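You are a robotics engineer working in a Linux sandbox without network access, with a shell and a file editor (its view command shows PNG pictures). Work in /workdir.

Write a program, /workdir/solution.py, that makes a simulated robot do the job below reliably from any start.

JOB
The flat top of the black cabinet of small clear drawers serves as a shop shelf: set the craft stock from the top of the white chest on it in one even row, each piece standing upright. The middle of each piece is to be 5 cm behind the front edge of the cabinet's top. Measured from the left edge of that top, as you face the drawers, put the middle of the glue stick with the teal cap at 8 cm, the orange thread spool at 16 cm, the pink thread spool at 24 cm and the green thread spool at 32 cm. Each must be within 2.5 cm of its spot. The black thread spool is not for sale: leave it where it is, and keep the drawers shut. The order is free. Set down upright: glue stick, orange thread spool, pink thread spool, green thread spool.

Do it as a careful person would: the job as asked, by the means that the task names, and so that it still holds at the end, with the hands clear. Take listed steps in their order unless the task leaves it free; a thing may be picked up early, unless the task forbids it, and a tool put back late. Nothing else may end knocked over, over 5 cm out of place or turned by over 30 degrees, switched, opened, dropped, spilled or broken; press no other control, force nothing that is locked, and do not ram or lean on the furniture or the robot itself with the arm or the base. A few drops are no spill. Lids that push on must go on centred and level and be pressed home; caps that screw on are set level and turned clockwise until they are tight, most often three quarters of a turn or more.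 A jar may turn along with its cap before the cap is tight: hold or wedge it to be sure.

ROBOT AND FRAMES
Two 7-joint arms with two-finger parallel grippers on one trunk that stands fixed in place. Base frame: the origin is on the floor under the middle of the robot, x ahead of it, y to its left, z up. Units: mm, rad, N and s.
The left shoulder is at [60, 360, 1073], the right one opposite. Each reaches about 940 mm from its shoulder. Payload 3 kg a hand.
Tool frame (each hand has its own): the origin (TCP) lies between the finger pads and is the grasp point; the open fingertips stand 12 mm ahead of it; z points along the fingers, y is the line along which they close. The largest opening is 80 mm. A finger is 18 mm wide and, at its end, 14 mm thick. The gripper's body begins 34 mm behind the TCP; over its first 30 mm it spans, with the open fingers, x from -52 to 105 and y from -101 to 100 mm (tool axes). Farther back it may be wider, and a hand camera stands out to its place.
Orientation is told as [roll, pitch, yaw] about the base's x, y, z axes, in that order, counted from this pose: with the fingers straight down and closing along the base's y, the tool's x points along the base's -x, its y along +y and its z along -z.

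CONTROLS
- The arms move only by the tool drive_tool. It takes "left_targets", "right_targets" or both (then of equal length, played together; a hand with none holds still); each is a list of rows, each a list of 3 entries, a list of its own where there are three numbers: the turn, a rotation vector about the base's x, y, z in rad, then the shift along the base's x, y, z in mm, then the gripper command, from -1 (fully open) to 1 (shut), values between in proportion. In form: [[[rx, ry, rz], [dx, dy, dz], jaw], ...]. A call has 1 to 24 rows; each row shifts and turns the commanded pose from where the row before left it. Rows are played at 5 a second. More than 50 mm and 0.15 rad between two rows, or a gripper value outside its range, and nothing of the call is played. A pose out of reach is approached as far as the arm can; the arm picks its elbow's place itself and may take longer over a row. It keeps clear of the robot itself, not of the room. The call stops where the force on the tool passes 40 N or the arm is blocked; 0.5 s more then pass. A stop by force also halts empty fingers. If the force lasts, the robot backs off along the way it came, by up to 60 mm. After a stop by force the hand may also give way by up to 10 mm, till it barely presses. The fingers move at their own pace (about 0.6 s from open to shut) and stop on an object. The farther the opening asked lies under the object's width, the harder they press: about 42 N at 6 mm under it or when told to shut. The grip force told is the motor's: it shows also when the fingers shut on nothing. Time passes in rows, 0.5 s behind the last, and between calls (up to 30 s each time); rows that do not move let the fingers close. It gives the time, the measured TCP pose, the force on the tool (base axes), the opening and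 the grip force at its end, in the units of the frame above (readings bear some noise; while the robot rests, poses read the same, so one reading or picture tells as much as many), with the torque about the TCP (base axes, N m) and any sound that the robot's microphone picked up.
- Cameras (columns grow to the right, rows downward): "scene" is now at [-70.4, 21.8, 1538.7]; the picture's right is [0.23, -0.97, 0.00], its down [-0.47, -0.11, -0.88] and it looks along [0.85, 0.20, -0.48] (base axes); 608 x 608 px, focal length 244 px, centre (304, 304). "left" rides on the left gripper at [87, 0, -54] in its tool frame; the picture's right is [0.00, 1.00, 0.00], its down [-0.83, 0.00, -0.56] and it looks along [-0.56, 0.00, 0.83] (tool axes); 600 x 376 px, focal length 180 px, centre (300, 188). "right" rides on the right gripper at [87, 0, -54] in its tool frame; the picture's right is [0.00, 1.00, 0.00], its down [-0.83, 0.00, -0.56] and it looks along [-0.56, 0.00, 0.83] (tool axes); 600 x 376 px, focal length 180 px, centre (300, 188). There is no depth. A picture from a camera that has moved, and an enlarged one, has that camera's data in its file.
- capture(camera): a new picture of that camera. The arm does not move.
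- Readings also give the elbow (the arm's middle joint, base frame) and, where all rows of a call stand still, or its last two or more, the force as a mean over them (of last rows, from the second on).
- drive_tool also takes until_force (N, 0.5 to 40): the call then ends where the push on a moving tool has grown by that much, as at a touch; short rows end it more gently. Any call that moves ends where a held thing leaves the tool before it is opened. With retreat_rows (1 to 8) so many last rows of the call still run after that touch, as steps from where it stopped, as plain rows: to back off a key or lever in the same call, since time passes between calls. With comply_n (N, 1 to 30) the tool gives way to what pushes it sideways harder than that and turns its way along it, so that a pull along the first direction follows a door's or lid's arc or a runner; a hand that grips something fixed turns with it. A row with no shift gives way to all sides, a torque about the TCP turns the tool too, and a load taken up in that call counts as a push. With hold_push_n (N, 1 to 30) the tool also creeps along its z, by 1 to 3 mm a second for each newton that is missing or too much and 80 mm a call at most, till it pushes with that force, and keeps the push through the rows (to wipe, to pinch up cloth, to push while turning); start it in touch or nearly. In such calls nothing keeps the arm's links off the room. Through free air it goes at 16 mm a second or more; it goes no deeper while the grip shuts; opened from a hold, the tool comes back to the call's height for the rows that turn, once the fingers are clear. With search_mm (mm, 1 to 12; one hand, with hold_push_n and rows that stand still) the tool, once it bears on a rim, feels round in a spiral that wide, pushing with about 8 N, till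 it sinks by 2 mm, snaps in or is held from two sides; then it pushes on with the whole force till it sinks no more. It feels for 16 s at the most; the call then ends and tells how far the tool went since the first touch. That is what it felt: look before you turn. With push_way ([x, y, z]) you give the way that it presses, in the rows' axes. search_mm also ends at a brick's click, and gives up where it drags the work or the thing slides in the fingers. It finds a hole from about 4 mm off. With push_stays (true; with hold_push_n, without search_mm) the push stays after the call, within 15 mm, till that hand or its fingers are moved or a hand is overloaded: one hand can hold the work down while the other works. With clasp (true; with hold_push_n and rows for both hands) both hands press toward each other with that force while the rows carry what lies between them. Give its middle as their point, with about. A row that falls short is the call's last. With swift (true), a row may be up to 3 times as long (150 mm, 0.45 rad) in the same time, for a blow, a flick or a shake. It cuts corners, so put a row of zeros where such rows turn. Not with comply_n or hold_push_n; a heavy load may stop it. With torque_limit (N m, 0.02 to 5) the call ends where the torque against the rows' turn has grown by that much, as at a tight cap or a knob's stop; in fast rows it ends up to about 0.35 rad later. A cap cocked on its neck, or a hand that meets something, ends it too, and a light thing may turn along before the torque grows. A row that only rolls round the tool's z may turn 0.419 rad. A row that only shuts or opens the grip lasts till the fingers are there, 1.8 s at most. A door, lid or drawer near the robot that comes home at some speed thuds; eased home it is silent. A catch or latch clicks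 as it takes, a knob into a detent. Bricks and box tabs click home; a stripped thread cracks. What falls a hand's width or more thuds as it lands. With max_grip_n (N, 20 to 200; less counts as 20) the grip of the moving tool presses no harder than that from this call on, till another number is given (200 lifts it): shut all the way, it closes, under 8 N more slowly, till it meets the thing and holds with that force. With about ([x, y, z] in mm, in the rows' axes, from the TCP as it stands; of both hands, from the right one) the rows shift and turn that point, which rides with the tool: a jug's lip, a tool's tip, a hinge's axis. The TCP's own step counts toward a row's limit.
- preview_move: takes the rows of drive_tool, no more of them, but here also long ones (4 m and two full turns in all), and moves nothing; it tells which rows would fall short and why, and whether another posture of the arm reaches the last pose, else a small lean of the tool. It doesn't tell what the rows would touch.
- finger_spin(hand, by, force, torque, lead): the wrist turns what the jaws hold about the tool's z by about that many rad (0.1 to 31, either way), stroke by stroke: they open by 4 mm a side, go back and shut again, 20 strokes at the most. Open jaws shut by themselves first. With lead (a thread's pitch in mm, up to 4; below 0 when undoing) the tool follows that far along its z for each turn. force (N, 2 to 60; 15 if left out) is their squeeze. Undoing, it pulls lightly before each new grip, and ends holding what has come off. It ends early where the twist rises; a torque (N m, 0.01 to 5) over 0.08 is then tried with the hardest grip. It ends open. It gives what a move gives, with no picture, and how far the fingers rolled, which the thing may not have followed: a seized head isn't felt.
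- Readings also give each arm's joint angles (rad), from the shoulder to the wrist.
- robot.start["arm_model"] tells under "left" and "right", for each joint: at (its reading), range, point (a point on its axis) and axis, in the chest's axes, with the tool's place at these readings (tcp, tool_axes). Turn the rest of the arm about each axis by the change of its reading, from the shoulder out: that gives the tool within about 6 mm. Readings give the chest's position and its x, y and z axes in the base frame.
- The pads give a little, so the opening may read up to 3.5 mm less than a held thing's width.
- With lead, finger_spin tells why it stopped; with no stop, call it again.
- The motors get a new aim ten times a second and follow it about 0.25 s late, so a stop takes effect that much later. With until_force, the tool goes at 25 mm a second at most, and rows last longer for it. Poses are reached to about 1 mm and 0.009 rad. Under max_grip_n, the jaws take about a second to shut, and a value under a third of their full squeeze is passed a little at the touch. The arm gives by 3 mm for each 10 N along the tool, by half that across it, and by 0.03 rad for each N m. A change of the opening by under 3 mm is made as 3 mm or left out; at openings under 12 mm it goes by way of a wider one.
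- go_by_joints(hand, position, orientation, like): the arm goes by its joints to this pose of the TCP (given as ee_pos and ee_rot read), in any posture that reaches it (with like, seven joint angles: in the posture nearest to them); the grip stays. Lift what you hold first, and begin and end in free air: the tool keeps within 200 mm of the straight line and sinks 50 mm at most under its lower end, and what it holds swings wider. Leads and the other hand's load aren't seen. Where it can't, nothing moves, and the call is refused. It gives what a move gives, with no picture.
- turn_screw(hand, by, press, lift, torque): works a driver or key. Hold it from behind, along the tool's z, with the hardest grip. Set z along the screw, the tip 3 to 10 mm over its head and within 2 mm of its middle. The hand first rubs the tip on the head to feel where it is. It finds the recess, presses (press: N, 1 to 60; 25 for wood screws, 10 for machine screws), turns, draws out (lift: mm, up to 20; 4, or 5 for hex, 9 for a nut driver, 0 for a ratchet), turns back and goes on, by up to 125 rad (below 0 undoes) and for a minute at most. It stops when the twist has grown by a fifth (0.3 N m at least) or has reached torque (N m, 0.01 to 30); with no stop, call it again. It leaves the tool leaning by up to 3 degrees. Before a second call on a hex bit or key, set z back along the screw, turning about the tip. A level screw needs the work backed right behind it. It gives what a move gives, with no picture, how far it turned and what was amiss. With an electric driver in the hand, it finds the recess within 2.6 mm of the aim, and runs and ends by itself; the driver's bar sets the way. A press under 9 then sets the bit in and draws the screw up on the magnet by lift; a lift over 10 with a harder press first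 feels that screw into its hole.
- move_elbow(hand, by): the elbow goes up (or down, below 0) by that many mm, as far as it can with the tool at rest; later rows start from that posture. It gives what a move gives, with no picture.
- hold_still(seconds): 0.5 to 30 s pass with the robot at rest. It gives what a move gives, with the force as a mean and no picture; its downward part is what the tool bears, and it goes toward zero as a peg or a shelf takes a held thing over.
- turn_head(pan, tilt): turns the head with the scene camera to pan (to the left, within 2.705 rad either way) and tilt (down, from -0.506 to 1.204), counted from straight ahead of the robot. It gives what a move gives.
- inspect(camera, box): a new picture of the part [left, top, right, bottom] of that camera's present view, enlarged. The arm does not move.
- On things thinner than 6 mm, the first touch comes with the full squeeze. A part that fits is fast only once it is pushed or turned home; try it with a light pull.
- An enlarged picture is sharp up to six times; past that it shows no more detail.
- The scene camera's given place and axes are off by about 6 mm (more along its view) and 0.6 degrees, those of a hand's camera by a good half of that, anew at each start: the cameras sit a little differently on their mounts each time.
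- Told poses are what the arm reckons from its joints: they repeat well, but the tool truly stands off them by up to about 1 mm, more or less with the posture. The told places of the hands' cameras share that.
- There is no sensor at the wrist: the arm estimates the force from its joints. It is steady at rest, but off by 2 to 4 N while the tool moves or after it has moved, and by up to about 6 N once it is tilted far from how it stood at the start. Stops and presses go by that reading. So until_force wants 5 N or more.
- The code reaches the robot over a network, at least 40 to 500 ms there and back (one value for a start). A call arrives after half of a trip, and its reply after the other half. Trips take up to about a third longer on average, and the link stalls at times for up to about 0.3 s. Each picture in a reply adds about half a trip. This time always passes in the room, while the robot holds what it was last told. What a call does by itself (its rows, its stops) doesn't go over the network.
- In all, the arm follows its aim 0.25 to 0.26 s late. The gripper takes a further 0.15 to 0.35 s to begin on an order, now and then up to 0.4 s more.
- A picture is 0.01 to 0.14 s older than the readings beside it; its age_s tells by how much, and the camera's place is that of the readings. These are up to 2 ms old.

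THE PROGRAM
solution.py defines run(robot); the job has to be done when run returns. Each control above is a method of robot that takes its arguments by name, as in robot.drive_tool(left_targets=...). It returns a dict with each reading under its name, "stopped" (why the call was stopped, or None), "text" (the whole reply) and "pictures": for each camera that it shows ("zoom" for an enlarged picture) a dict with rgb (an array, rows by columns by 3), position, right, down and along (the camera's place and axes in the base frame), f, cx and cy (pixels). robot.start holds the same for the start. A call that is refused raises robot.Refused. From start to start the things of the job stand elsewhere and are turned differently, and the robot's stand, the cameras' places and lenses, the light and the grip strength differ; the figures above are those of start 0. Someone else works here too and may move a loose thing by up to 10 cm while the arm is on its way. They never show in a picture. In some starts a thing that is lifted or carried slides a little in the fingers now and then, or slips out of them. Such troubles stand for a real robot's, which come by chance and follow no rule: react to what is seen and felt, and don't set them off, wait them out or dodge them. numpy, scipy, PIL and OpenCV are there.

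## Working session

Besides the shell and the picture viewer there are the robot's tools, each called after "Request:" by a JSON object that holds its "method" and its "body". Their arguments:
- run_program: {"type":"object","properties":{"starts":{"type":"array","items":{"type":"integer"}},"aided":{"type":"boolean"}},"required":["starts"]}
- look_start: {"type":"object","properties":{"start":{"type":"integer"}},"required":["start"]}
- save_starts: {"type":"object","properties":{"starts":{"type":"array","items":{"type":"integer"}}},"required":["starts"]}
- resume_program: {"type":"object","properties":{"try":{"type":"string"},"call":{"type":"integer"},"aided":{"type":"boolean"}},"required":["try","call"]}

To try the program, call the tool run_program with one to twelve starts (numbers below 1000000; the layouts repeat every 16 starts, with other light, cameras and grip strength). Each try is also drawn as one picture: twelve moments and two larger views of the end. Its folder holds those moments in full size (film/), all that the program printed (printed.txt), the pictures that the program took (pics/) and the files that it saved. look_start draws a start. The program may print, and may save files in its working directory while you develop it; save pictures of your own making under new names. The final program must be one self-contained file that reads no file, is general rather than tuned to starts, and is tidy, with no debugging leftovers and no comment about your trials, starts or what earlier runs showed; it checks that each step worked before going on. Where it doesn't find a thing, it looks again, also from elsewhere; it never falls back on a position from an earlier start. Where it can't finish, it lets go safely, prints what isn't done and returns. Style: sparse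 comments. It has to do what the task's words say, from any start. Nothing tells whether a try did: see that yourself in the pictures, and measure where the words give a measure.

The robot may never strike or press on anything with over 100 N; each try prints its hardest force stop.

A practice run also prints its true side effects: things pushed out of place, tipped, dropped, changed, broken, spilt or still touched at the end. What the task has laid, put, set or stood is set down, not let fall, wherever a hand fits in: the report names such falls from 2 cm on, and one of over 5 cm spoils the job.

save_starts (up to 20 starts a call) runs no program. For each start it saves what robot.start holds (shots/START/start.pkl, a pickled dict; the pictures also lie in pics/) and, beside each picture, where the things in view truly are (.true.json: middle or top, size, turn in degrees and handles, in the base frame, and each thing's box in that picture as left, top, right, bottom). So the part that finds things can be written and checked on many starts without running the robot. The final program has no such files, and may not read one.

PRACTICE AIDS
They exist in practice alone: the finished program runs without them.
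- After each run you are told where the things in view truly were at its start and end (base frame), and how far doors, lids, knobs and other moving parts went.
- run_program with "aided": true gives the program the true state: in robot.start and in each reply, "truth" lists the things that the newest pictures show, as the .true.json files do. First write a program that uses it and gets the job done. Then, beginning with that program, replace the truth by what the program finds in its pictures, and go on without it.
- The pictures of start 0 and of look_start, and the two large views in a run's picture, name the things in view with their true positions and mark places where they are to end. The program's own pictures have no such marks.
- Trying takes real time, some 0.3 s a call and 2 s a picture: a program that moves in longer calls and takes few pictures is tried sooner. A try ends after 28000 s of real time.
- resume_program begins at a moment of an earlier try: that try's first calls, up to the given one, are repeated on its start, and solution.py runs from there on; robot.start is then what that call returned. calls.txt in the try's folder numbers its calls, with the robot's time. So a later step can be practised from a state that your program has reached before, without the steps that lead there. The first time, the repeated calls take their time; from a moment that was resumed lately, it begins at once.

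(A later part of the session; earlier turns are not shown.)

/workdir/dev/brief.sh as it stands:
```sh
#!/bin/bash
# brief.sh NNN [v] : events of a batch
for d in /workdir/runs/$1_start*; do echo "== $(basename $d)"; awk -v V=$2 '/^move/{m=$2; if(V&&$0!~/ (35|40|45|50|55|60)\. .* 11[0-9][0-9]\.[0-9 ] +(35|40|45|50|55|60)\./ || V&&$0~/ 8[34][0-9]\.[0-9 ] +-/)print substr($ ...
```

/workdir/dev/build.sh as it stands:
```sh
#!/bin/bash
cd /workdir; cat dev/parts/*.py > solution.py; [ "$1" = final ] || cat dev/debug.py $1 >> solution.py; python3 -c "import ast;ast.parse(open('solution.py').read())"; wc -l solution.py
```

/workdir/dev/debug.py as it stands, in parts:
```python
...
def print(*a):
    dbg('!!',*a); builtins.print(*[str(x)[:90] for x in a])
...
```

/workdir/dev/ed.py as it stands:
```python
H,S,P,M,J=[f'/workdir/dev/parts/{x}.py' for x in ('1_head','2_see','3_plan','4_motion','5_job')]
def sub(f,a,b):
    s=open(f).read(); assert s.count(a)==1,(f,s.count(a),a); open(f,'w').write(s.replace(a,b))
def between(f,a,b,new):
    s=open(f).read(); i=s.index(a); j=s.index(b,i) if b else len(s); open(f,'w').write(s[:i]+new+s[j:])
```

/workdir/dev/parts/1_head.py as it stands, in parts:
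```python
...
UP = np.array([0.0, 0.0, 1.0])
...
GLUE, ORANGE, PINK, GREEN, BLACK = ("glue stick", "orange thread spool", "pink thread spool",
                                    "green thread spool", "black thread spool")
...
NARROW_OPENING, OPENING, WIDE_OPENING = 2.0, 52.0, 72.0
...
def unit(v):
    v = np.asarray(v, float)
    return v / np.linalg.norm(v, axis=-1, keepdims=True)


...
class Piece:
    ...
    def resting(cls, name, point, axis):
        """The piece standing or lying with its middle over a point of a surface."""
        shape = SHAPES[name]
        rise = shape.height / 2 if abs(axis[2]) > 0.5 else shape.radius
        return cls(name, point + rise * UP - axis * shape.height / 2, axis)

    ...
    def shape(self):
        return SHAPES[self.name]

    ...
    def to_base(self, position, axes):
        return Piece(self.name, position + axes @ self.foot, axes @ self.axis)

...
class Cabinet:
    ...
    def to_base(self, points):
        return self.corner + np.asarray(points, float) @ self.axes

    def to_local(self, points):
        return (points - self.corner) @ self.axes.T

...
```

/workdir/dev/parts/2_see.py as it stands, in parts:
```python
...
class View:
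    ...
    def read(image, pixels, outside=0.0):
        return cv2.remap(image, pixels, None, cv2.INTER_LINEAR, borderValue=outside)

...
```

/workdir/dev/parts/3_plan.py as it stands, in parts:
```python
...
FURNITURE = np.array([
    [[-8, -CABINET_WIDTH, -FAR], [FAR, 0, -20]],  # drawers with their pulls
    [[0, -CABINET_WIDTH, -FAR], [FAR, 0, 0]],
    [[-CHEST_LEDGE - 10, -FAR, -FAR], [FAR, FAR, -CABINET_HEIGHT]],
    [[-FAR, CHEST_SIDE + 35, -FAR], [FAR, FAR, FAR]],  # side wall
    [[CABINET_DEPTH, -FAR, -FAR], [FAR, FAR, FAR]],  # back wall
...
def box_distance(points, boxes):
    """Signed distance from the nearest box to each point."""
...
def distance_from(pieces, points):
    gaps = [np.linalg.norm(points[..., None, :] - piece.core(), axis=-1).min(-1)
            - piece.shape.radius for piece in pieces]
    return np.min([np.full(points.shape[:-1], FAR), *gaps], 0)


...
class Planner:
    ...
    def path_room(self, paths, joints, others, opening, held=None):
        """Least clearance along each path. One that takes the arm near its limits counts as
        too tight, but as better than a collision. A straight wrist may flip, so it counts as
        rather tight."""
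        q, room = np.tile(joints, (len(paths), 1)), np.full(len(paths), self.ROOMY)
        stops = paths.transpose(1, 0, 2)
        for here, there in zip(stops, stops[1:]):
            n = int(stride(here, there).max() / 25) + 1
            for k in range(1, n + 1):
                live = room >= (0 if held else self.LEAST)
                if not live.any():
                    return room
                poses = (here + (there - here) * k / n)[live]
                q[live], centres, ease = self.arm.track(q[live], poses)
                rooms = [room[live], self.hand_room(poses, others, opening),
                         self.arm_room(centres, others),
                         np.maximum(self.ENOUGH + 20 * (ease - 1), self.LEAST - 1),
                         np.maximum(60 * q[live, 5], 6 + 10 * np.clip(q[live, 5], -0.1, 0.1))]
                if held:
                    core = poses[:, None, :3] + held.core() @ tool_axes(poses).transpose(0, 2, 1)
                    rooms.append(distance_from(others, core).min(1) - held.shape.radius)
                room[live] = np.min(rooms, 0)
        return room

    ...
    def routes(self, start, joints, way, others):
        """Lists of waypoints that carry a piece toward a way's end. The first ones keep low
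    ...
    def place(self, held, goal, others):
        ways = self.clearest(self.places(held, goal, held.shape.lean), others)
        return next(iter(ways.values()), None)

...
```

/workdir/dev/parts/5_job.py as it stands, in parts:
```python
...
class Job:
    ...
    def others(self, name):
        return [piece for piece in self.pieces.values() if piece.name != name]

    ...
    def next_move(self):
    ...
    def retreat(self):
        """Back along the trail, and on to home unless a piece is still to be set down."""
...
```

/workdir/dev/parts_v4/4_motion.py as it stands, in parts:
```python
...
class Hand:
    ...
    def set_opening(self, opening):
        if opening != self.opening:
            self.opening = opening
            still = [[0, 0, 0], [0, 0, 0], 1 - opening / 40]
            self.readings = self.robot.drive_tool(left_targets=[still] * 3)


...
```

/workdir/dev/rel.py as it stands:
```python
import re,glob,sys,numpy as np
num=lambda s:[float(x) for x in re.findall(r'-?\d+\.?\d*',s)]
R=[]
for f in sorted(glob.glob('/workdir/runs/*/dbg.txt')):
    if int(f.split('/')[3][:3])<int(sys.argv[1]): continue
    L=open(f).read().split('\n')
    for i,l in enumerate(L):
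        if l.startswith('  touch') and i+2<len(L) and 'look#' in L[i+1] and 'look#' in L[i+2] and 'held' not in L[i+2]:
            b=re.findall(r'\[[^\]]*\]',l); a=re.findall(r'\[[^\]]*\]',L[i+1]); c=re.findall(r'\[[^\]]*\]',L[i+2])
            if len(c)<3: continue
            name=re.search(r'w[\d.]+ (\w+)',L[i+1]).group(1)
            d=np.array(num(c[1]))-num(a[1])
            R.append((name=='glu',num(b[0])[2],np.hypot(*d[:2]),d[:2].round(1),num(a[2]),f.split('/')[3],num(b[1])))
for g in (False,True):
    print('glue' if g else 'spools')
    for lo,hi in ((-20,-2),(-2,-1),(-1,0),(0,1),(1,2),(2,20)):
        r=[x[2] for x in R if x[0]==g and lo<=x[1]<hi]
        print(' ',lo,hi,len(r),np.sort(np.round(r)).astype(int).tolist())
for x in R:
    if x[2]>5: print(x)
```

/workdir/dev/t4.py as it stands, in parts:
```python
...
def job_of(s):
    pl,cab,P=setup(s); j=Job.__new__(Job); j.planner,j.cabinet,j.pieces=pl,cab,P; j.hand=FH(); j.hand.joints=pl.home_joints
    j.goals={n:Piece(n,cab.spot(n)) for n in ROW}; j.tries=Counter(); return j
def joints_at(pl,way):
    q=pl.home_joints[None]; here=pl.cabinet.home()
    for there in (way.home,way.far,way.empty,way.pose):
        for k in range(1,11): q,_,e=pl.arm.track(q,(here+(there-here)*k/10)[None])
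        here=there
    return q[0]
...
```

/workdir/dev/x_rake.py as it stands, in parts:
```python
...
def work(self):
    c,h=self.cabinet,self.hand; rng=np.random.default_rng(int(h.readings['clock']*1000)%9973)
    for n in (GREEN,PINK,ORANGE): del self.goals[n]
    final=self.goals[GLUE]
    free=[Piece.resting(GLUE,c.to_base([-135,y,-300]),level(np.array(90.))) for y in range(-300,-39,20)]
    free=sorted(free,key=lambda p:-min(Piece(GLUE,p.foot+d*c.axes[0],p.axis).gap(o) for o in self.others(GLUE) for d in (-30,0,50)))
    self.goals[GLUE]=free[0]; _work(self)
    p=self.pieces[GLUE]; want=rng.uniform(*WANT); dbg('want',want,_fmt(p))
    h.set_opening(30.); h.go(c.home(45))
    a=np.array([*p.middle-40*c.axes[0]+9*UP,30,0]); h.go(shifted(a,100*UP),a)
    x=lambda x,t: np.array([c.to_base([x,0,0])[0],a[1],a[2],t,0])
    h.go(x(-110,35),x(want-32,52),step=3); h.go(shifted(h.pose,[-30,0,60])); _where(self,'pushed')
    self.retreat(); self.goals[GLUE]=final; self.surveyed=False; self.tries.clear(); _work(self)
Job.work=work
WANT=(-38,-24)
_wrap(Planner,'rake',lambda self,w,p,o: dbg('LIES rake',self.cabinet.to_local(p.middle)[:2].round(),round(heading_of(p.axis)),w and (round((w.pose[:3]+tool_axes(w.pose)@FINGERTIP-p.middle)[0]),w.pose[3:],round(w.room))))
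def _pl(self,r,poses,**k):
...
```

View /workdir/dev/m.png

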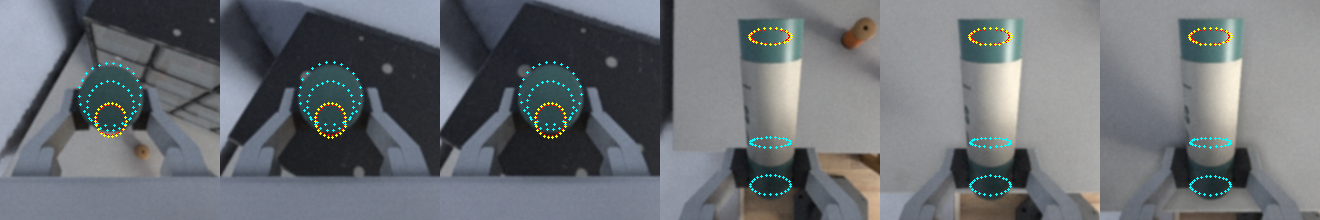

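```bash
cd /workdir/dev && grep -A1 "look#25 \|look#35 " ../runs/037_start6/dbg.txt | grep route; sed -n '/^1[23][0-9] /p' ../runs/037_start6/calls.txt | sed -n 1,22p | tr '\n' ';'; cat t8.py; grep -h "held ang" ../runs/0[23]*/dbg.txt | grep -E "tilt ([89]|1[0-9]) " | sed 's/  */ /g' | cut -c1-175 | head -12
```

```text
  route 49 [-130.  -35. -220.] [-170.  -35. -220.] [-100.  -82. -220.] [-100.  -82.   71.]
  route 46 [ -75. -106.   33.] [ -75. -106.  -27.] [-235.  -40. -147.] [-235.  -40. -147.]
120 226.6 s drive_tool;121 226.7 s capture;122 228.6 s drive_tool;123 229.5 s preview_move;124 234.0 s drive_tool;125 238.2 s drive_tool;126 242.4 s drive_tool;127 242.5 s capture;128 245.3 s drive_tool;129 245.4 s capture;130 248.3 s drive_tool;131 249.1 s drive_tool;132 249.3 s capture;133 251.2 s drive_tool;134 252.8 s drive_tool;135 254.8 s drive_tool;136 254.9 s capture;137 256.0 s drive_tool;138 257.6 s drive_tool;139 258.8 s move_elbow;exec(open('/workdir/dev/t6.py').read().split("\ndef one")[0])
def walk(pl,path,q,others,opening):
    q=q[None]; hr=ar=99; ease=9; states=[]
    for here,there in zip(path,path[1:]):
        n=int(stride(here,there)/20)+1
        for k in range(1,n+1):
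            poses=(here+(there-here)*k/n)[None]; q,c,e=pl.arm.track(q,poses)
            hr=min(hr,pl.hand_room(poses,others,opening)[0]); ar=min(ar,pl.arm_room(c,others)[0]); ease=min(ease,e[0]); states.append((poses[0],q[0]))
    return round(float(hr)),round(float(ar)),round(float(ease),1),states
def homeward(cab,p):
    raised=shifted(p,max(cab.base+140-p[2],0)*UP); return [raised,cab.drawn_back(raised),cab.home()]
def one(i):
    j,n,p=sample(i); pl=j.planner; cab=j.cabinet; out=[]
    for k in range(5):
        m=j.next_move()
        if not m: break
        w=m.pick; O=j.others(n)
        a=walk(pl,[cab.home(),w.home,w.far,w.empty,w.pose],pl.home_joints,O,w.opening); q=a[3][-1][1]
        R=pl.routes(w.pose,q,m.place,O); b=walk(pl,[w.pose,*R[0],m.place.loaded,m.place.pose],q,O,30)
        c=walk(pl,[m.place.pose,m.place.empty,m.place.far,*homeward(cab,m.place.far)],b[3][-1][1],O,m.place.opening)
        d=walk(pl,[w.pose,w.empty,w.far,*homeward(cab,w.far)],q,O,w.opening)
        E=[walk(pl,[ps,*homeward(cab,ps)],qq,O,OPENING)[:3] for ps,qq in b[3][2::6] if cab.to_local(ps[:3])[0]<-20]
        e=tuple(np.min(E,0)) if E else (99,99,9)
        for name,r in (('approach',a),('carry',b),('after',c),('miss',d),('slip',e)):
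            if min(r[:2])<2 or r[2]<=0: out.append(f"{i} {n[:3]} {name} {[float(x) for x in r[:3]]} nR{len(R)} pick {cab.to_local(w.pose[:3]).round()} {w.pose[3:].round()} place {cab.to_local(m.place.pose[:3]).round()} {m.place.pose[3:].round()}")
        j.pieces[n]=m.goal
    return out,not j.misplaced(),k
if __name__=='__main__':
    R=Pool(2).map(one,range(int(sys.argv[1])),chunksize=1)
    for r in R:
        for l in r[0]: print(l)
    print(sum(r[1] for r in R),len(R),sum(r[2] for r in R))
 look#54 t434 [ 752. 210. 1164. 60. 0.] w15.8 pin [ 757. 209.6 1159.8] [17. -0. 98.] held ang 0 true [757.0, 209.0, 1163.0] tilt 10 intool [1.4 0.6 5.1]
 look#55 t437 [ 875. 211. 1165. 60. -0.] w15.8 pin [ 879.9 210.6 1160.4] [17. 1. 99.] held ang 0 true [880.0, 210.0, 1163.0] tilt 10 intool [0.9 0.6 5.5]
 look#56 t441 [ 875. 211. 1145. 60. -0.] w15.8 pin [ 880.1 210.6 1140.3] [17. -0. 99.] held ang 0 true [881.0, 210.0, 1143.0] tilt 9 intool [1.5 0.6 6.1]
 look#40 t305 [627. 199. 875. -30. -15.] w16.0 pin [623.4 200.1 869.4] [-17. 4. 98.] held ang 0 true [623.0, 200.0, 869.0] tilt 10 intool [-0.8 0.2 7.4]
 look#41 t306 [627. 198. 876. -30. -15.] w16.0 pin [622.9 199.2 870.2] [-17. 4. 98.] held ang 0 true [622.0, 199.0, 870.0] tilt 10 intool [-1.3 0.4 7.5]
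 look#42 t310 [627. 198. 849. -30. -15.] w16.0 pin [622.7 198.7 843.3] [-16. 5. 99.] held ang 0 true [622.0, 199.0, 843.0] tilt 10 intool [-1.2 -0.1 7.5]
 look#45 t305 [676. 261. 877. -30. -15.] w15.9 gre [672.1 261.7 871. ] [-17. 5. 98.] held ang 0 true [670.0, 261.0, 871.0] tilt 11 intool [-2.3 1.3 7.8]
 look#46 t306 [676. 259. 877. -30. -15.] w15.9 gre [671.9 259.9 871.4] [-16. 4. 99.] held ang 0 true [670.0, 260.0, 872.0] tilt 10 intool [-2.6 0.4 7.3]
 look#47 t311 [676. 259. 848. -30. -15.] w15.9 gre [672.6 260.2 842.9] [-16. 5. 99.] held ang 0 true [671.0, 260.0, 843.0] tilt 10 intool [-2. 0.7 7.5]
 look#26 t242 [ 778. 318. 1191. 65. 22.] w23.7 glu [ 783.6 320. 1181.3] [ 0. -0. 100.] held ang 0 true [794.0, 324.0, 1179.0] tilt 19 intool [-3.8 0.2 20.3]
```

```bash
cd /workdir/dev && export OMP_NUM_THREADS=1 && python3 t4.py | sed 's/ [0-9]*s$//' > /tmp/t4a.txt; python3 - <<'E'
from ed import *
sub(P,"""                    rooms.append(distance_from(others, core).min(1) - held.shape.radius)
""","""                    lifted = self.cabinet.to_local(core) + 12 * UP  # it may rest on a top
                    rooms += [distance_from(others, core).min(1) - held.shape.radius,
                              box_distance(lifted, FURNITURE[1:]).min(1)]
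""")
E
python3 t4.py | sed 's/ [0-9]*s$//' > /tmp/t4b.txt; diff <(sed 's#\(r[0-9]*/[0-9]*\)/[0-9]*#\1#g' /tmp/t4a.txt) <(sed 's#\(r[0-9]*/[0-9]*\)/[0-9]*#\1#g' /tmp/t4b.txt) && echo same; head -3 /tmp/t4b.txt
python3 - <<'E'
exec(open('/workdir/dev/t4.py').read().split("def one")[0])
j=job_of(6); c=j.cabinet; pl=j.planner
for n in (GREEN,PINK,ORANGE): j.pieces[n]=j.goals[n]
j.pieces[GLUE]=Piece.resting(GLUE,c.to_base([85,-70,0]),unit([-0.9,-0.43,0]))
m=j.next_move(); print(m and (m.pick.pose,m.place.pose))
if m:
    q=joints_at(pl,m.pick); print([c.to_local(p[:3]).round() for p in pl.routes(m.pick.far,q,m.place,j.others(GLUE))[0]])
E
```

```text
same
 0 | gre r14/14/12 t45 h15>-15 up25,25 x-75 | pin r14/14/12 t45 h15>-8 up25,25 x-75 | ora r14/14/11 t45 h30>0 up25,60 x-75 | glu r18/14/12 t55 h30>22 up25,25 x-75 left []
 1 | pin r14/14/11 t45 h15>-15 up25,25 x-75 | glu r18/18/12 t55 h30>22 up25,120 x-75 | gre r14/14/11 t35 h60>0 up25,25 x-75 | ora r14/7/7 t45 h30>8 up25,25 x-75 left []
 2 | ora r14/14/9 t45 h15>-8 up60,60 x-100 | glu r18/15/12 t55 h30>15 up25,25 x-75 | pin r5/9/10 t25 h15>-8 up25,25 x-100 | gre r9/14/9 t35 h225>0 up120,334 x-170 left []
(array([ 931.2,  316.1, 1137.7,  -35. ,  160.5]), array([682.8, 210. , 837.7, -35. , 180. ]))
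[array([-75., -84.,  34.]), array([-170., -180.,   60.]), array([-170., -180.,   60.]), array([-195., -190., -162.])]
```

```bash
cd /workdir/dev && python3 - <<'E'
from ed import *
sub(J,"""            self.retreat()
        return way is not None
""","""            self.retreat()
            hand.set_opening(OPENING)
        return way is not None
""")
E
cd ..; dev/build.sh; awk 'length>100{print FILENAME":"FNR": "length": "$0}' dev/parts/*.py; cp -r dev/parts dev/parts_v5
```

```text
1520 solution.py
```

Request:
{"method": "run_program", "body": {"starts": [55,56,57,58,59,60,61,62]}}

```text
start 55: the program ran to its end; ended at 242 s after 145 calls; force stops 0; side effects: none; picture: runs/038_start55/film.png
truly, at the start (base frame, mm): glue stick middle [615.0, 360.0, 861.0], turned -90.0 degrees; button cabinet top top [908.0, 200.0, 1120.0], turned -90.0 degrees; thread spool middle [578.0, 230.0, 841.0], turned -46.0 degrees; thread spool middle [599.0, 92.0, 841.0], turned -31.0 degrees; thread spool middle [676.0, 69.0, 841.0], turned 172.0 degrees
truly, at the end (base frame, mm): glue stick middle [879.0, 318.0, 1161.0], turned -105.0 degrees; button cabinet top top [908.0, 200.0, 1120.0], turned -90.0 degrees; thread spool middle [879.0, 238.0, 1141.0], turned -68.0 degrees; thread spool middle [879.0, 159.0, 1141.0], turned -46.0 degrees; thread spool middle [879.0, 78.0, 1141.0], turned 74.0 degrees; glue stick cap middle [879.0, 318.0, 1200.0], turned -105.0 degrees; top second button cabinet drawer middle [903.0, 248.0, 1068.0], slid to 0.0 (shut 0.0, open 125.0); top third button cabinet drawer middle [903.0, 151.0, 1068.0], slid to 0.0 (shut 0.0, open 125.0); top left button cabinet drawer middle [903.0, 345.0, 1068.0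], slid to 0.0 (shut 0.0, open 125.0); second second button cabinet drawer middle [903.0, 248.0, 995.0], slid to 0.0 (shut 0.0, open 125.0); second third button cabinet drawer middle [903.0, 151.0, 995.0], slid to 0.0 (shut 0.0, open 125.0); top right button cabinet drawer middle [903.0, 54.0, 1068.0], slid to 0.0 (shut 0.0, open 125.0); second left button cabinet drawer middle [903.0, 345.0, 995.0], slid to 0.0 (shut 0.0, open 125.0); second right button cabinet drawer middle [903.0, 54.0, 995.0], slid to 0.0 (shut 0.0, open 125.0); third second button cabinet drawer middle [903.0, 248.0, 922.0], slid to 0.0 (shut 0.0, open 125.0); third third button cabinet drawer middle [903.0, 151.0, 922.0], slid to 0.0 (shut 0.0, open 125.0)
truly, parts that move: pattern book front half turns from 0 (shut) to 180 (open) degrees: -0 at the start, -0 to -0 on the way, -0 at the end; top third button cabinet drawer slides from 0 (shut) to 125 (open) mm: 0 at the start, 0 to 0 on the way, 0 at the end; top second button cabinet drawer slides from 0 (shut) to 125 (open) mm: 0 at the start, 0 to 0 on the way, 0 at the end; top left button cabinet drawer slides from 0 (shut) to 125 (open) mm: 0 at the start, 0 to 0 on the way, 0 at the end; top right button cabinet drawer slides from 0 (shut) to 125 (open) mm: 0 at the start, 0 to 0 on the way, 0 at the end; second second button cabinet drawer slides from 0 (shut) to 125 (open) mm: 0 at the start, 0 to 0 on the way, 0 at the end; second third button cabinet drawer slides from 0 (shut) to 125 (open) mm: 0 at the start, 0 to 0 on the way, 0 at the end; second left button cabinet drawer slides from 0 (shut) to 125 (open) mm: 0 at the start, 0 to 0 on the way, 0 at the end

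start 56: the program ran to its end; ended at 212 s after 135 calls; force stops 0; side effects: none; picture: runs/038_start56/film.png
truly, at the start (base frame, mm): glue stick middle [722.0, 410.0, 861.0], turned -90.0 degrees; button cabinet top top [958.0, 250.0, 1120.0], turned -90.0 degrees; thread spool middle [736.0, 346.0, 841.0], turned 165.0 degrees; thread spool middle [627.0, 166.0, 841.0], turned -138.0 degrees; thread spool middle [833.0, 88.0, 841.0], turned -40.0 degrees
truly, at the end (base frame, mm): glue stick middle [927.0, 370.0, 1161.0], turned -98.0 degrees; button cabinet top top [958.0, 250.0, 1120.0], turned -90.0 degrees; thread spool middle [926.0, 290.0, 1141.0], turned 111.0 degrees; thread spool middle [924.0, 211.0, 1141.0], turned -161.0 degrees; thread spool middle [925.0, 130.0, 1141.0], turned -47.0 degrees; glue stick cap middle [927.0, 370.0, 1200.0], turned -98.0 degrees; top second button cabinet drawer middle [953.0, 299.0, 1068.0], slid to 0.0 (shut 0.0, open 125.0); top third button cabinet drawer middle [953.0, 202.0, 1068.0], slid to 0.0 (shut 0.0, open 125.0); top left button cabinet drawer middle [953.0, 396.0, 1068.0], slid to 0.0 (shut 0.0, open 125.0); second second button cabinet drawer middle [953.0, 299.0, 995.0], slid to 0.0 (shut 0.0, open 125.0); second third button cabinet drawer middle [953.0, 202.0, 995.0], slid to 0.0 (shut 0.0, open 125.0); top right button cabinet drawer middle [953.0, 105.0, 1068.0], slid to 0.0 (shut 0.0, open 125.0); second left button cabinet drawer middle [953.0, 396.0, 995.0], slid to 0.0 (shut 0.0, open 125.0); second right button cabinet drawer middle [953.0, 105.0, 995.0], slid to 0.0 (shut 0.0, open 125.0); third second button cabinet drawer middle [953.0, 299.0, 922.0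], slid to 0.0 (shut 0.0, open 125.0); third third button cabinet drawer middle [953.0, 202.0, 922.0], slid to 0.0 (shut 0.0, open 125.0)
truly, parts that move: pattern book front half turns from 0 (shut) to 180 (open) degrees: -0 at the start, -0 to -0 on the way, -0 at the end; top second button cabinet drawer slides from 0 (shut) to 125 (open) mm: 0 at the start, 0 to 0 on the way, 0 at the end; top third button cabinet drawer slides from 0 (shut) to 125 (open) mm: 0 at the start, 0 to 0 on the way, 0 at the end; top left button cabinet drawer slides from 0 (shut) to 125 (open) mm: 0 at the start, 0 to 0 on the way, 0 at the end; top right button cabinet drawer slides from 0 (shut) to 125 (open) mm: 0 at the start, 0 to 0 on the way, 0 at the end; second second button cabinet drawer slides from 0 (shut) to 125 (open) mm: 0 at the start, 0 to 0 on the way, 0 at the end; second third button cabinet drawer slides from 0 (shut) to 125 (open) mm: 0 at the start, 0 to 0 on the way, 0 at the end; second left button cabinet drawer slides from 0 (shut) to 125 (open) mm: 0 at the start, 0 to 0 on the way, 0 at the end

start 57: the program ran to its end; ended at 258 s after 149 calls; force stops 0; side effects: none; picture: runs/038_start57/film.png
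truly, at the start (base frame, mm): glue stick middle [585.0, 360.0, 861.0], turned -90.0 degrees; button cabinet top top [908.0, 200.0, 1120.0], turned -90.0 degrees; thread spool middle [666.0, 272.0, 841.0], turned 18.0 degrees; thread spool middle [597.0, 79.0, 841.0], turned -9.0 degrees; thread spool middle [742.0, 39.0, 841.0], turned -123.0 degrees; right window sash middle [142.0, 652.0, 1540.0], turned to 0.0 degrees (shut 0.0, open 80.0); part-used ball of yarn middle [820.0, -10.0, 1561.0], turned 50.0 degrees
truly, at the end (base frame, mm): glue stick middle [876.0, 320.0, 1161.0], turned -106.0 degrees; button cabinet top top [908.0, 200.0, 1120.0], turned -90.0 degrees; thread spool middle [878.0, 240.0, 1141.0], turned -50.0 degrees; thread spool middle [876.0, 159.0, 1141.0], turned -58.0 degrees; thread spool middle [877.0, 80.0, 1141.0], turned -158.0 degrees; glue stick cap middle [876.0, 320.0, 1200.0], turned -106.0 degrees; top second button cabinet drawer middle [903.0, 248.0, 1068.0], slid to 0.0 (shut 0.0, open 125.0); top third button cabinet drawer middle [903.0, 151.0, 1068.0], slid to 0.0 (shut 0.0, open 125.0); top left button cabinet drawer middle [903.0, 345.0, 1068.0], slid to 0.0 (shut 0.0, open 125.0); second second button cabinet drawer middle [903.0, 248.0, 995.0], slid to 0.0 (shut 0.0, open 125.0); second third button cabinet drawer middle [903.0, 151.0, 995.0], slid to 0.0 (shut 0.0, open 125.0); top right button cabinet drawer middle [903.0, 54.0, 1068.0], slid to 0.0 (shut 0.0, open 125.0); second left button cabinet drawer middle [903.0, 345.0, 995.0], slid to 0.0 (shut 0.0, open 125.0); second right button cabinet drawer middle [903.0, 54.0, 995.0], slid to 0.0 (shut 0.0, open 125.0); third second button cabinet drawer middle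 [903.0, 248.0, 922.0], slid to 0.0 (shut 0.0, open 125.0); third third button cabinet drawer middle [903.0, 151.0, 922.0], slid to 0.0 (shut 0.0, open 125.0)
truly, parts that move: right window sash turns from 0 (shut) to 80 (open) degrees: 0 at the start, 0 to 0 on the way, 0 at the end; pattern book front half turns from 0 (shut) to 180 (open) degrees: -0 at the start, -0 to -0 on the way, -0 at the end; top second button cabinet drawer slides from 0 (shut) to 125 (open) mm: 0 at the start, 0 to 0 on the way, 0 at the end; top third button cabinet drawer slides from 0 (shut) to 125 (open) mm: 0 at the start, 0 to 0 on the way, 0 at the end; top left button cabinet drawer slides from 0 (shut) to 125 (open) mm: 0 at the start, 0 to 0 on the way, 0 at the end; top right button cabinet drawer slides from 0 (shut) to 125 (open) mm: 0 at the start, 0 to 0 on the way, 0 at the end; second second button cabinet drawer slides from 0 (shut) to 125 (open) mm: 0 at the start, 0 to 0 on the way, 0 at the end; second third button cabinet drawer slides from 0 (shut) to 125 (open) mm: 0 at the start, 0 to 0 on the way, 0 at the end

start 58: the program ran to its end; ended at 242 s after 134 calls; force stops 0; side effects: none; picture: runs/038_start58/film.png
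truly, at the start (base frame, mm): glue stick middle [648.0, 327.0, 861.0], turned -90.0 degrees; button cabinet top top [908.0, 200.0, 1120.0], turned -90.0 degrees; thread spool middle [719.0, 295.0, 841.0], turned -105.0 degrees; thread spool middle [680.0, 111.0, 841.0], turned -126.0 degrees; thread spool middle [600.0, 58.0, 841.0], turned 85.0 degrees
truly, at the end (base frame, mm): glue stick middle [874.0, 320.0, 1161.0], turned -97.0 degrees; button cabinet top top [908.0, 200.0, 1120.0], turned -90.0 degrees; thread spool middle [875.0, 241.0, 1141.0], turned -127.0 degrees; thread spool middle [875.0, 161.0, 1141.0], turned -156.0 degrees; thread spool middle [875.0, 81.0, 1141.0], turned 63.0 degrees; glue stick cap middle [874.0, 320.0, 1200.0], turned -97.0 degrees; top second button cabinet drawer middle [903.0, 249.0, 1068.0], slid to 0.0 (shut 0.0, open 125.0); top third button cabinet drawer middle [903.0, 152.0, 1068.0], slid to 0.0 (shut 0.0, open 125.0); top left button cabinet drawer middle [903.0, 346.0, 1068.0], slid to 0.0 (shut 0.0, open 125.0); second second button cabinet drawer middle [903.0, 249.0, 995.0], slid to 0.0 (shut 0.0, open 125.0); second third button cabinet drawer middle [903.0, 152.0, 995.0], slid to 0.0 (shut 0.0, open 125.0); top right button cabinet drawer middle [903.0, 55.0, 1068.0], slid to 0.0 (shut 0.0, open 125.0); second left button cabinet drawer middle [903.0, 346.0, 995.0], slid to 0.0 (shut 0.0, open 125.0); second right button cabinet drawer middle [903.0, 55.0, 995.0], slid to 0.0 (shut 0.0, open 125.0); third second button cabinet drawer middle [903.0, 249.0, 922.0], slid to 0.0 (shut 0.0, open 125.0); third third button cabinet drawer middle [903.0, 152.0, 922.0], slid to 0.0 (shut 0.0, open 125.0)
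truly, parts that move: pattern book front half turns from 0 (shut) to 180 (open) degrees: -0 at the start, -0 to -0 on the way, -0 at the end; top second button cabinet drawer slides from 0 (shut) to 125 (open) mm: 0 at the start, 0 to 0 on the way, 0 at the end; top third button cabinet drawer slides from 0 (shut) to 125 (open) mm: 0 at the start, 0 to 0 on the way, 0 at the end; top left button cabinet drawer slides from 0 (shut) to 125 (open) mm: 0 at the start, 0 to 0 on the way, 0 at the end; top right button cabinet drawer slides from 0 (shut) to 125 (open) mm: 0 at the start, 0 to 0 on the way, 0 at the end; second second button cabinet drawer slides from 0 (shut) to 125 (open) mm: 0 at the start, 0 to 0 on the way, 0 at the end; second third button cabinet drawer slides from 0 (shut) to 125 (open) mm: 0 at the start, 0 to 0 on the way, 0 at the end; second left button cabinet drawer slides from 0 (shut) to 125 (open) mm: 0 at the start, 0 to 0 on the way, 0 at the end

start 59: the program ran to its end; ended at 244 s after 138 calls; force stops 0; side effects: none; picture: runs/038_start59/film.png
truly, at the start (base frame, mm): glue stick middle [697.0, 360.0, 861.0], turned -90.0 degrees; button cabinet top top [908.0, 200.0, 1120.0], turned -90.0 degrees; thread spool middle [578.0, 308.0, 841.0], turned 19.0 degrees; thread spool middle [602.0, 104.0, 841.0], turned -48.0 degrees; thread spool middle [719.0, 83.0, 841.0], turned 52.0 degrees; right window sash middle [142.0, 652.0, 1540.0], turned to 0.0 degrees (shut 0.0, open 80.0)
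truly, at the end (base frame, mm): glue stick middle [878.0, 320.0, 1161.0], turned -105.0 degrees; button cabinet top top [908.0, 200.0, 1120.0], turned -90.0 degrees; thread spool middle [877.0, 240.0, 1141.0], turned -18.0 degrees; thread spool middle [878.0, 159.0, 1141.0], turned -79.0 degrees; thread spool middle [878.0, 80.0, 1141.0], turned 0.0 degrees; glue stick cap middle [878.0, 320.0, 1200.0], turned -105.0 degrees; top second button cabinet drawer middle [903.0, 249.0, 1068.0], slid to 0.0 (shut 0.0, open 125.0); top third button cabinet drawer middle [903.0, 152.0, 1068.0], slid to 0.0 (shut 0.0, open 125.0); top left button cabinet drawer middle [903.0, 346.0, 1068.0], slid to 0.0 (shut 0.0, open 125.0); second second button cabinet drawer middle [903.0, 249.0, 995.0], slid to 0.0 (shut 0.0, open 125.0); second third button cabinet drawer middle [903.0, 152.0, 995.0], slid to 0.0 (shut 0.0, open 125.0); top right button cabinet drawer middle [903.0, 55.0, 1068.0], slid to 0.0 (shut 0.0, open 125.0); second left button cabinet drawer middle [903.0, 346.0, 995.0], slid to 0.0 (shut 0.0, open 125.0); second right button cabinet drawer middle [903.0, 55.0, 995.0], slid to 0.0 (shut 0.0, open 125.0); third second button cabinet drawer middle [903.0, 249.0, 922.0], slid to 0.0 (shut 0.0, open 125.0); third third button cabinet drawer middle [903.0, 152.0, 922.0], slid to 0.0 (shut 0.0, open 125.0)
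truly, parts that move: right window sash turns from 0 (shut) to 80 (open) degrees: 0 at the start, 0 to 0 on the way, 0 at the end; pattern book front half turns from 0 (shut) to 180 (open) degrees: -0 at the start, -0 to -0 on the way, -0 at the end; top third button cabinet drawer slides from 0 (shut) to 125 (open) mm: 0 at the start, 0 to 0 on the way, 0 at the end; top second button cabinet drawer slides from 0 (shut) to 125 (open) mm: 0 at the start, 0 to 0 on the way, 0 at the end; top left button cabinet drawer slides from 0 (shut) to 125 (open) mm: 0 at the start, 0 to 0 on the way, 0 at the end; top right button cabinet drawer slides from 0 (shut) to 125 (open) mm: 0 at the start, 0 to 0 on the way, 0 at the end; second second button cabinet drawer slides from 0 (shut) to 125 (open) mm: 0 at the start, 0 to 0 on the way, 0 at the end; second third button cabinet drawer slides from 0 (shut) to 125 (open) mm: 0 at the start, 0 to 0 on the way, 0 at the end

start 60: the program ran to its end; ended at 239 s after 143 calls; force stops 0; side effects: none; picture: runs/038_start60/film.png
truly, at the start (base frame, mm): glue stick middle [648.0, 333.0, 861.0], turned -90.0 degrees; button cabinet top top [908.0, 200.0, 1120.0], turned -90.0 degrees; thread spool middle [617.0, 244.0, 841.0], turned 95.0 degrees; thread spool middle [615.0, 125.0, 841.0], turned -3.0 degrees; thread spool middle [585.0, 34.0, 841.0], turned -153.0 degrees
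truly, at the end (base frame, mm): glue stick middle [875.0, 321.0, 1161.0], turned -105.0 degrees; button cabinet top top [908.0, 200.0, 1120.0], turned -90.0 degrees; thread spool middle [874.0, 240.0, 1141.0], turned 72.0 degrees; thread spool middle [876.0, 161.0, 1141.0], turned -34.0 degrees; thread spool middle [876.0, 80.0, 1141.0], turned -176.0 degrees; glue stick cap middle [875.0, 321.0, 1200.0], turned -105.0 degrees; top second button cabinet drawer middle [903.0, 249.0, 1068.0], slid to 0.0 (shut 0.0, open 125.0); top third button cabinet drawer middle [903.0, 152.0, 1068.0], slid to 0.0 (shut 0.0, open 125.0); top left button cabinet drawer middle [903.0, 346.0, 1068.0], slid to 0.0 (shut 0.0, open 125.0); second second button cabinet drawer middle [903.0, 249.0, 995.0], slid to 0.0 (shut 0.0, open 125.0); second third button cabinet drawer middle [903.0, 152.0, 995.0], slid to 0.0 (shut 0.0, open 125.0); top right button cabinet drawer middle [903.0, 55.0, 1068.0], slid to 0.0 (shut 0.0, open 125.0); second left button cabinet drawer middle [903.0, 346.0, 995.0], slid to 0.0 (shut 0.0, open 125.0); second right button cabinet drawer middle [903.0, 55.0, 995.0], slid to 0.0 (shut 0.0, open 125.0); third second button cabinet drawer middle [903.0, 249.0, 922.0], slid to 0.0 (shut 0.0, open 125.0); third third button cabinet drawer middle [903.0, 152.0, 922.0], slid to 0.0 (shut 0.0, open 125.0)
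truly, parts that move: pattern book front half turns from 0 (shut) to 180 (open) degrees: -0 at the start, -0 to -0 on the way, -0 at the end; top third button cabinet drawer slides from 0 (shut) to 125 (open) mm: 0 at the start, 0 to 0 on the way, 0 at the end; top second button cabinet drawer slides from 0 (shut) to 125 (open) mm: 0 at the start, 0 to 0 on the way, 0 at the end; top left button cabinet drawer slides from 0 (shut) to 125 (open) mm: 0 at the start, 0 to 0 on the way, 0 at the end; top right button cabinet drawer slides from 0 (shut) to 125 (open) mm: 0 at the start, 0 to 0 on the way, 0 at the end; second second button cabinet drawer slides from 0 (shut) to 125 (open) mm: 0 at the start, 0 to 0 on the way, 0 at the end; second third button cabinet drawer slides from 0 (shut) to 125 (open) mm: 0 at the start, 0 to 0 on the way, 0 at the end; second left button cabinet drawer slides from 0 (shut) to 125 (open) mm: 0 at the start, 0 to 0 on the way, 0 at the end

start 61: the program ran to its end; ended at 423 s after 211 calls; force stops 0; side effects: none; picture: runs/038_start61/film.png
truly, at the start (base frame, mm): glue stick middle [614.0, 360.0, 861.0], turned -90.0 degrees; button cabinet top top [908.0, 200.0, 1120.0], turned -90.0 degrees; thread spool middle [703.0, 230.0, 841.0], turned -74.0 degrees; thread spool middle [686.0, 111.0, 841.0], turned -75.0 degrees; thread spool middle [770.0, 88.0, 841.0], turned 127.0 degrees; part-used ball of yarn middle [820.0, -10.0, 1561.0], turned 50.0 degrees
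truly, at the end (base frame, mm): glue stick middle [879.0, 321.0, 1161.0], turned -48.0 degrees; button cabinet top top [908.0, 200.0, 1120.0], turned -90.0 degrees; thread spool middle [877.0, 240.0, 1141.0], turned -112.0 degrees; thread spool middle [887.0, 160.0, 1141.0], turned -139.0 degrees; thread spool middle [874.0, 80.0, 1141.0], turned 92.0 degrees; glue stick cap middle [879.0, 321.0, 1200.0], turned -48.0 degrees; top second button cabinet drawer middle [903.0, 248.0, 1068.0], slid to 0.0 (shut 0.0, open 125.0); top third button cabinet drawer middle [903.0, 151.0, 1068.0], slid to 0.0 (shut 0.0, open 125.0); top left button cabinet drawer middle [903.0, 345.0, 1068.0], slid to 0.0 (shut 0.0, open 125.0); second second button cabinet drawer middle [903.0, 248.0, 995.0], slid to 0.0 (shut 0.0, open 125.0); second third button cabinet drawer middle [903.0, 151.0, 995.0], slid to 0.0 (shut 0.0, open 125.0); top right button cabinet drawer middle [903.0, 54.0, 1068.0], slid to 0.0 (shut 0.0, open 125.0); second left button cabinet drawer middle [903.0, 345.0, 995.0], slid to 0.0 (shut 0.0, open 125.0); second right button cabinet drawer middle [903.0, 54.0, 995.0], slid to 0.0 (shut 0.0, open 125.0); third second button cabinet drawer middle [903.0, 248.0, 922.0], slid to 0.0 (shut 0.0, open 125.0); third third button cabinet drawer middle [903.0, 151.0, 922.0], slid to 0.0 (shut 0.0, open 125.0)
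truly, parts that move: pattern book front half turns from 0 (shut) to 180 (open) degrees: -0 at the start, -0 to -0 on the way, -0 at the end; top third button cabinet drawer slides from 0 (shut) to 125 (open) mm: 0 at the start, 0 to 0 on the way, 0 at the end; top second button cabinet drawer slides from 0 (shut) to 125 (open) mm: 0 at the start, 0 to 0 on the way, 0 at the end; top left button cabinet drawer slides from 0 (shut) to 125 (open) mm: 0 at the start, 0 to 0 on the way, 0 at the end; top right button cabinet drawer slides from 0 (shut) to 125 (open) mm: 0 at the start, 0 to 0 on the way, 0 at the end; second second button cabinet drawer slides from 0 (shut) to 125 (open) mm: 0 at the start, 0 to 0 on the way, 0 at the end; second third button cabinet drawer slides from 0 (shut) to 125 (open) mm: 0 at the start, 0 to 0 on the way, 0 at the end; second left button cabinet drawer slides from 0 (shut) to 125 (open) mm: 0 at the start, 0 to 0 on the way, 0 at the end
the hand stopped on its way: stopped in row 11 (left hand): the held thing left the tool; 
the hand stopped on its way: stopped in row 6 (left hand): the held thing left the tool; t
the pink thread spool has shifted
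the pink thread spool has shifted

start 62: the program ran to its end; ended at 281 s after 154 calls; force stops 0; side effects: none; picture: runs/038_start62/film.png
truly, at the start (base frame, mm): glue stick middle [616.0, 410.0, 861.0], turned -90.0 degrees; button cabinet top top [908.0, 250.0, 1120.0], turned -90.0 degrees; thread spool middle [705.0, 313.0, 841.0], turned 175.0 degrees; thread spool middle [657.0, 160.0, 841.0], turned 151.0 degrees; thread spool middle [747.0, 113.0, 841.0], turned -48.0 degrees; right window sash middle [142.0, 702.0, 1540.0], turned to 0.0 degrees (shut 0.0, open 80.0)
truly, at the end (base frame, mm): glue stick middle [876.0, 369.0, 1161.0], turned -95.0 degrees; button cabinet top top [908.0, 250.0, 1120.0], turned -90.0 degrees; thread spool middle [877.0, 289.0, 1141.0], turned 130.0 degrees; thread spool middle [877.0, 209.0, 1141.0], turned 113.0 degrees; thread spool middle [879.0, 129.0, 1141.0], turned -62.0 degrees; glue stick cap middle [876.0, 369.0, 1200.0], turned -95.0 degrees; top second button cabinet drawer middle [903.0, 298.0, 1068.0], slid to 0.0 (shut 0.0, open 125.0); top third button cabinet drawer middle [903.0, 201.0, 1068.0], slid to 0.0 (shut 0.0, open 125.0); top left button cabinet drawer middle [903.0, 395.0, 1068.0], slid to 0.0 (shut 0.0, open 125.0); second second button cabinet drawer middle [903.0, 298.0, 995.0], slid to 0.0 (shut 0.0, open 125.0); second third button cabinet drawer middle [903.0, 201.0, 995.0], slid to 0.0 (shut 0.0, open 125.0); top right button cabinet drawer middle [903.0, 104.0, 1068.0], slid to 0.0 (shut 0.0, open 125.0); second left button cabinet drawer middle [903.0, 395.0, 995.0], slid to 0.0 (shut 0.0, open 125.0); second right button cabinet drawer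 middle [903.0, 104.0, 995.0], slid to 0.0 (shut 0.0, open 125.0); third second button cabinet drawer middle [903.0, 298.0, 922.0], slid to 0.0 (shut 0.0, open 125.0); third third button cabinet drawer middle [903.0, 201.0, 922.0], slid to 0.0 (shut 0.0, open 125.0)
truly, parts that move: right window sash turns from 0 (shut) to 80 (open) degrees: 0 at the start, 0 to 0 on the way, 0 at the end; pattern book front half turns from 0 (shut) to 180 (open) degrees: -0 at the start, -0 to -0 on the way, -0 at the end; top second button cabinet drawer slides from 0 (shut) to 125 (open) mm: 0 at the start, 0 to 0 on the way, 0 at the end; top third button cabinet drawer slides from 0 (shut) to 125 (open) mm: 0 at the start, 0 to 0 on the way, 0 at the end; top left button cabinet drawer slides from 0 (shut) to 125 (open) mm: 0 at the start, 0 to 0 on the way, 0 at the end; top right button cabinet drawer slides from 0 (shut) to 125 (open) mm: 0 at the start, 0 to 0 on the way, 0 at the end; second second button cabinet drawer slides from 0 (shut) to 125 (open) mm: 0 at the start, 0 to 0 on the way, 0 at the end; second third button cabinet drawer slides from 0 (shut) to 125 (open) mm: 0 at the start, 0 to 0 on the way, 0 at the end
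the green thread spool has shifted
```

```bash
cd /workdir; dev/brief.sh 038 | uniq | grep -v "^==.*\(55\|56\|57\|58\|59\|60\)$" | head -20; f() { sed 's/ thread spool//; s/  */ /g; s/intool.*//' | cut -c1-130; }; grep -B3 -A1 "has shifted" runs/038_start61/dbg.txt runs/038_start62/dbg.txt -h | f; python3 dev/rel.py 038 | tail -5
```

```text
== 038_start61
pink STOP stopped in row 11 (left hand): the held thing left the [ 749 161 1145 44 -13]
glue STOP stopped in row 6 (left hand): the held thing left the t [ 752 320 1045 55 22]
!! the pink has shifted
== 038_start62
!! the green has shifted
move pink room 5 13 [643.1 217.2 841.1 -35. 199.8] [ 871.6 159.6 1149.3 50. 0. ] t320
 RESET [ 1.2 -0.6 -0.8 2.2 -0.7 1. -2.4] [ 0.4 -0.4 -0.1 2.2 -0.3 0.8 -2.7] [ 565.8 224.2 1241.9 30. 0.2]
 look#39 t337 [644. 218. 961. -35. 200.] w52.2 pin [647.1 221.7 835.7] [95. 30. -0.] 
!! the pink has shifted
move pink room 8 8 [650.4 222.8 841.5 -20. 17.7] [ 869.1 158.8 1147. 70. 7.5] t351
--
 touch [ 0.1 -0.8 1.3] [2.8, 3.5, 4.3] stop 1.4139763706018584 [2.3, 3.4, -0.6]
 look#45 t383 [ 869. 158. 1148. 70. 8.] w15.5 pin [ 875. 158.8 1144.8] [ -1. -0. 100.] held ang 0 
 look#46 t390 [ 813. 151. 1164. 70. 8.] w51.8 pin [ 884.9 157.8 1143.5] [ 0. 0. 100.] 
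!! the pink has shifted
move none t398
--
 look#26 t182 [ 830. 350. 1213. 55. 22.] w52.2 glu [ 875.3 368.9 1169. ] [ 0. 0. 100.] 
move green room 9 6 [741.6 117.6 846.8 55. 15. ] [628.8 261.4 841.7 -30. 0. ] t189
 look#27 t197 [741. 117. 967. 55. 15.] w52.2 gre [746.3 112.9 845. ] [ 0. 0. 100.] 
!! the green has shifted
move green room 14 14 [744.3 112.3 849.7 45. 15. ] [ 874.3 129.8 1149.7 45. 0. ] t204
  -1 0 2 [1, 2]
  0 1 5 [1, 2, 2, 2, 2]
  1 2 0 []
  2 20 1 [2]
(False, 1.3, np.float64(9.950376877284576), array([ 9.9, -1. ]), [-1.0, -0.0, 100.0], '038_start61', [2.8, 3.5, 4.3])
```

```bash
cd /workdir; dev/build.sh final; grep -n "dbg\|open(\|truth\|import" solution.py; grep -n "#" solution.py | sed 's/.*#/#/' | tr '\n' '|' | cut -c1-2500; echo; sed -n '/    def rake(self):/,/    def take/p' solution.py
```

```text
1443 solution.py
7:from collections import Counter
8:from dataclasses import dataclass, field
9:from functools import lru_cache
10:from itertools import product
12:import cv2
13:import numpy as np
14:from scipy.spatial.transform import Rotation
# from the top's left edge|# how far the chest's top juts out round the cabinet|# their middle, in the tool's frame|# the lowest edge of the leaning fingers|# height at which the pads take it|# the hand's best tilt for that|# it still comes to stand if let go at this angle|# other heights to take it at when it lies, and by how much askew at most|# ---------------------------------------------------------------- seeing|# Hue, its tolerance, and the saturation from which a pixel counts as that colour.|# Coloured bands as (colour, from, to, radius, weight), the most telling one first.|# shares of a piece's looks that the pictures must bear out|# the stick's two ends look alike|# ----------------------------------------------------------------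 planning|# Space to keep out of, in the cabinet's frame, as rows of low and high corner.|# drawers with their pulls|# side wall|# back wall|# window sill|# table and its load|# wall shelf|# its brackets|# in the tool's frame|# clearances in mm|# The surfaces' heights are known better than anything else: count them as roomier.|# it may rest on a top|# ---------------------------------------------------------------- the hand and its camera|# mm a row|# ---------------------------------------------------------------- the job|# the piece in the hand, in the tool's frame|# where it is to go, and the way there|# waypoints that lead back into the open|# -- getting to know the scene|# flat views tell too little|# Glare can fool one view every time, so the surveys have the last word.|# -- moving pieces|# The hand gives way after a touch, which can leave the piece hanging.|

    def rake(self):
        """Rolls a piece that can't be taken away from the drawers. Tells whether there was one."""
        hand = self.hand
        way = next(filter(None, (self.planner.rake(piece, others)
                                 for piece, _, others in self.open_jobs())), None)
        if way:
            self.set_out(way)
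            self.trail = [way.far]
            hand.go(way.far, way.pose)
            hand.feel_down(way.pose[2] - 30)
            self.trail = []
            stroke = np.linspace(hand.pose, self.cabinet.drawn_back(hand.pose, 60), 13)[1:]
            hand.play(stroke, hold_push_n=5, push_way=[0, 0, -1])
            self.retreat()
            hand.set_opening(OPENING)
        return way is not None

    def set_out(self, way):
        self.tries[way.held.name] += 1
        self.straighten_arm()
        self.hand.set_opening(way.opening)
        self.hand.go(way.home)

    def take(self, way):
```

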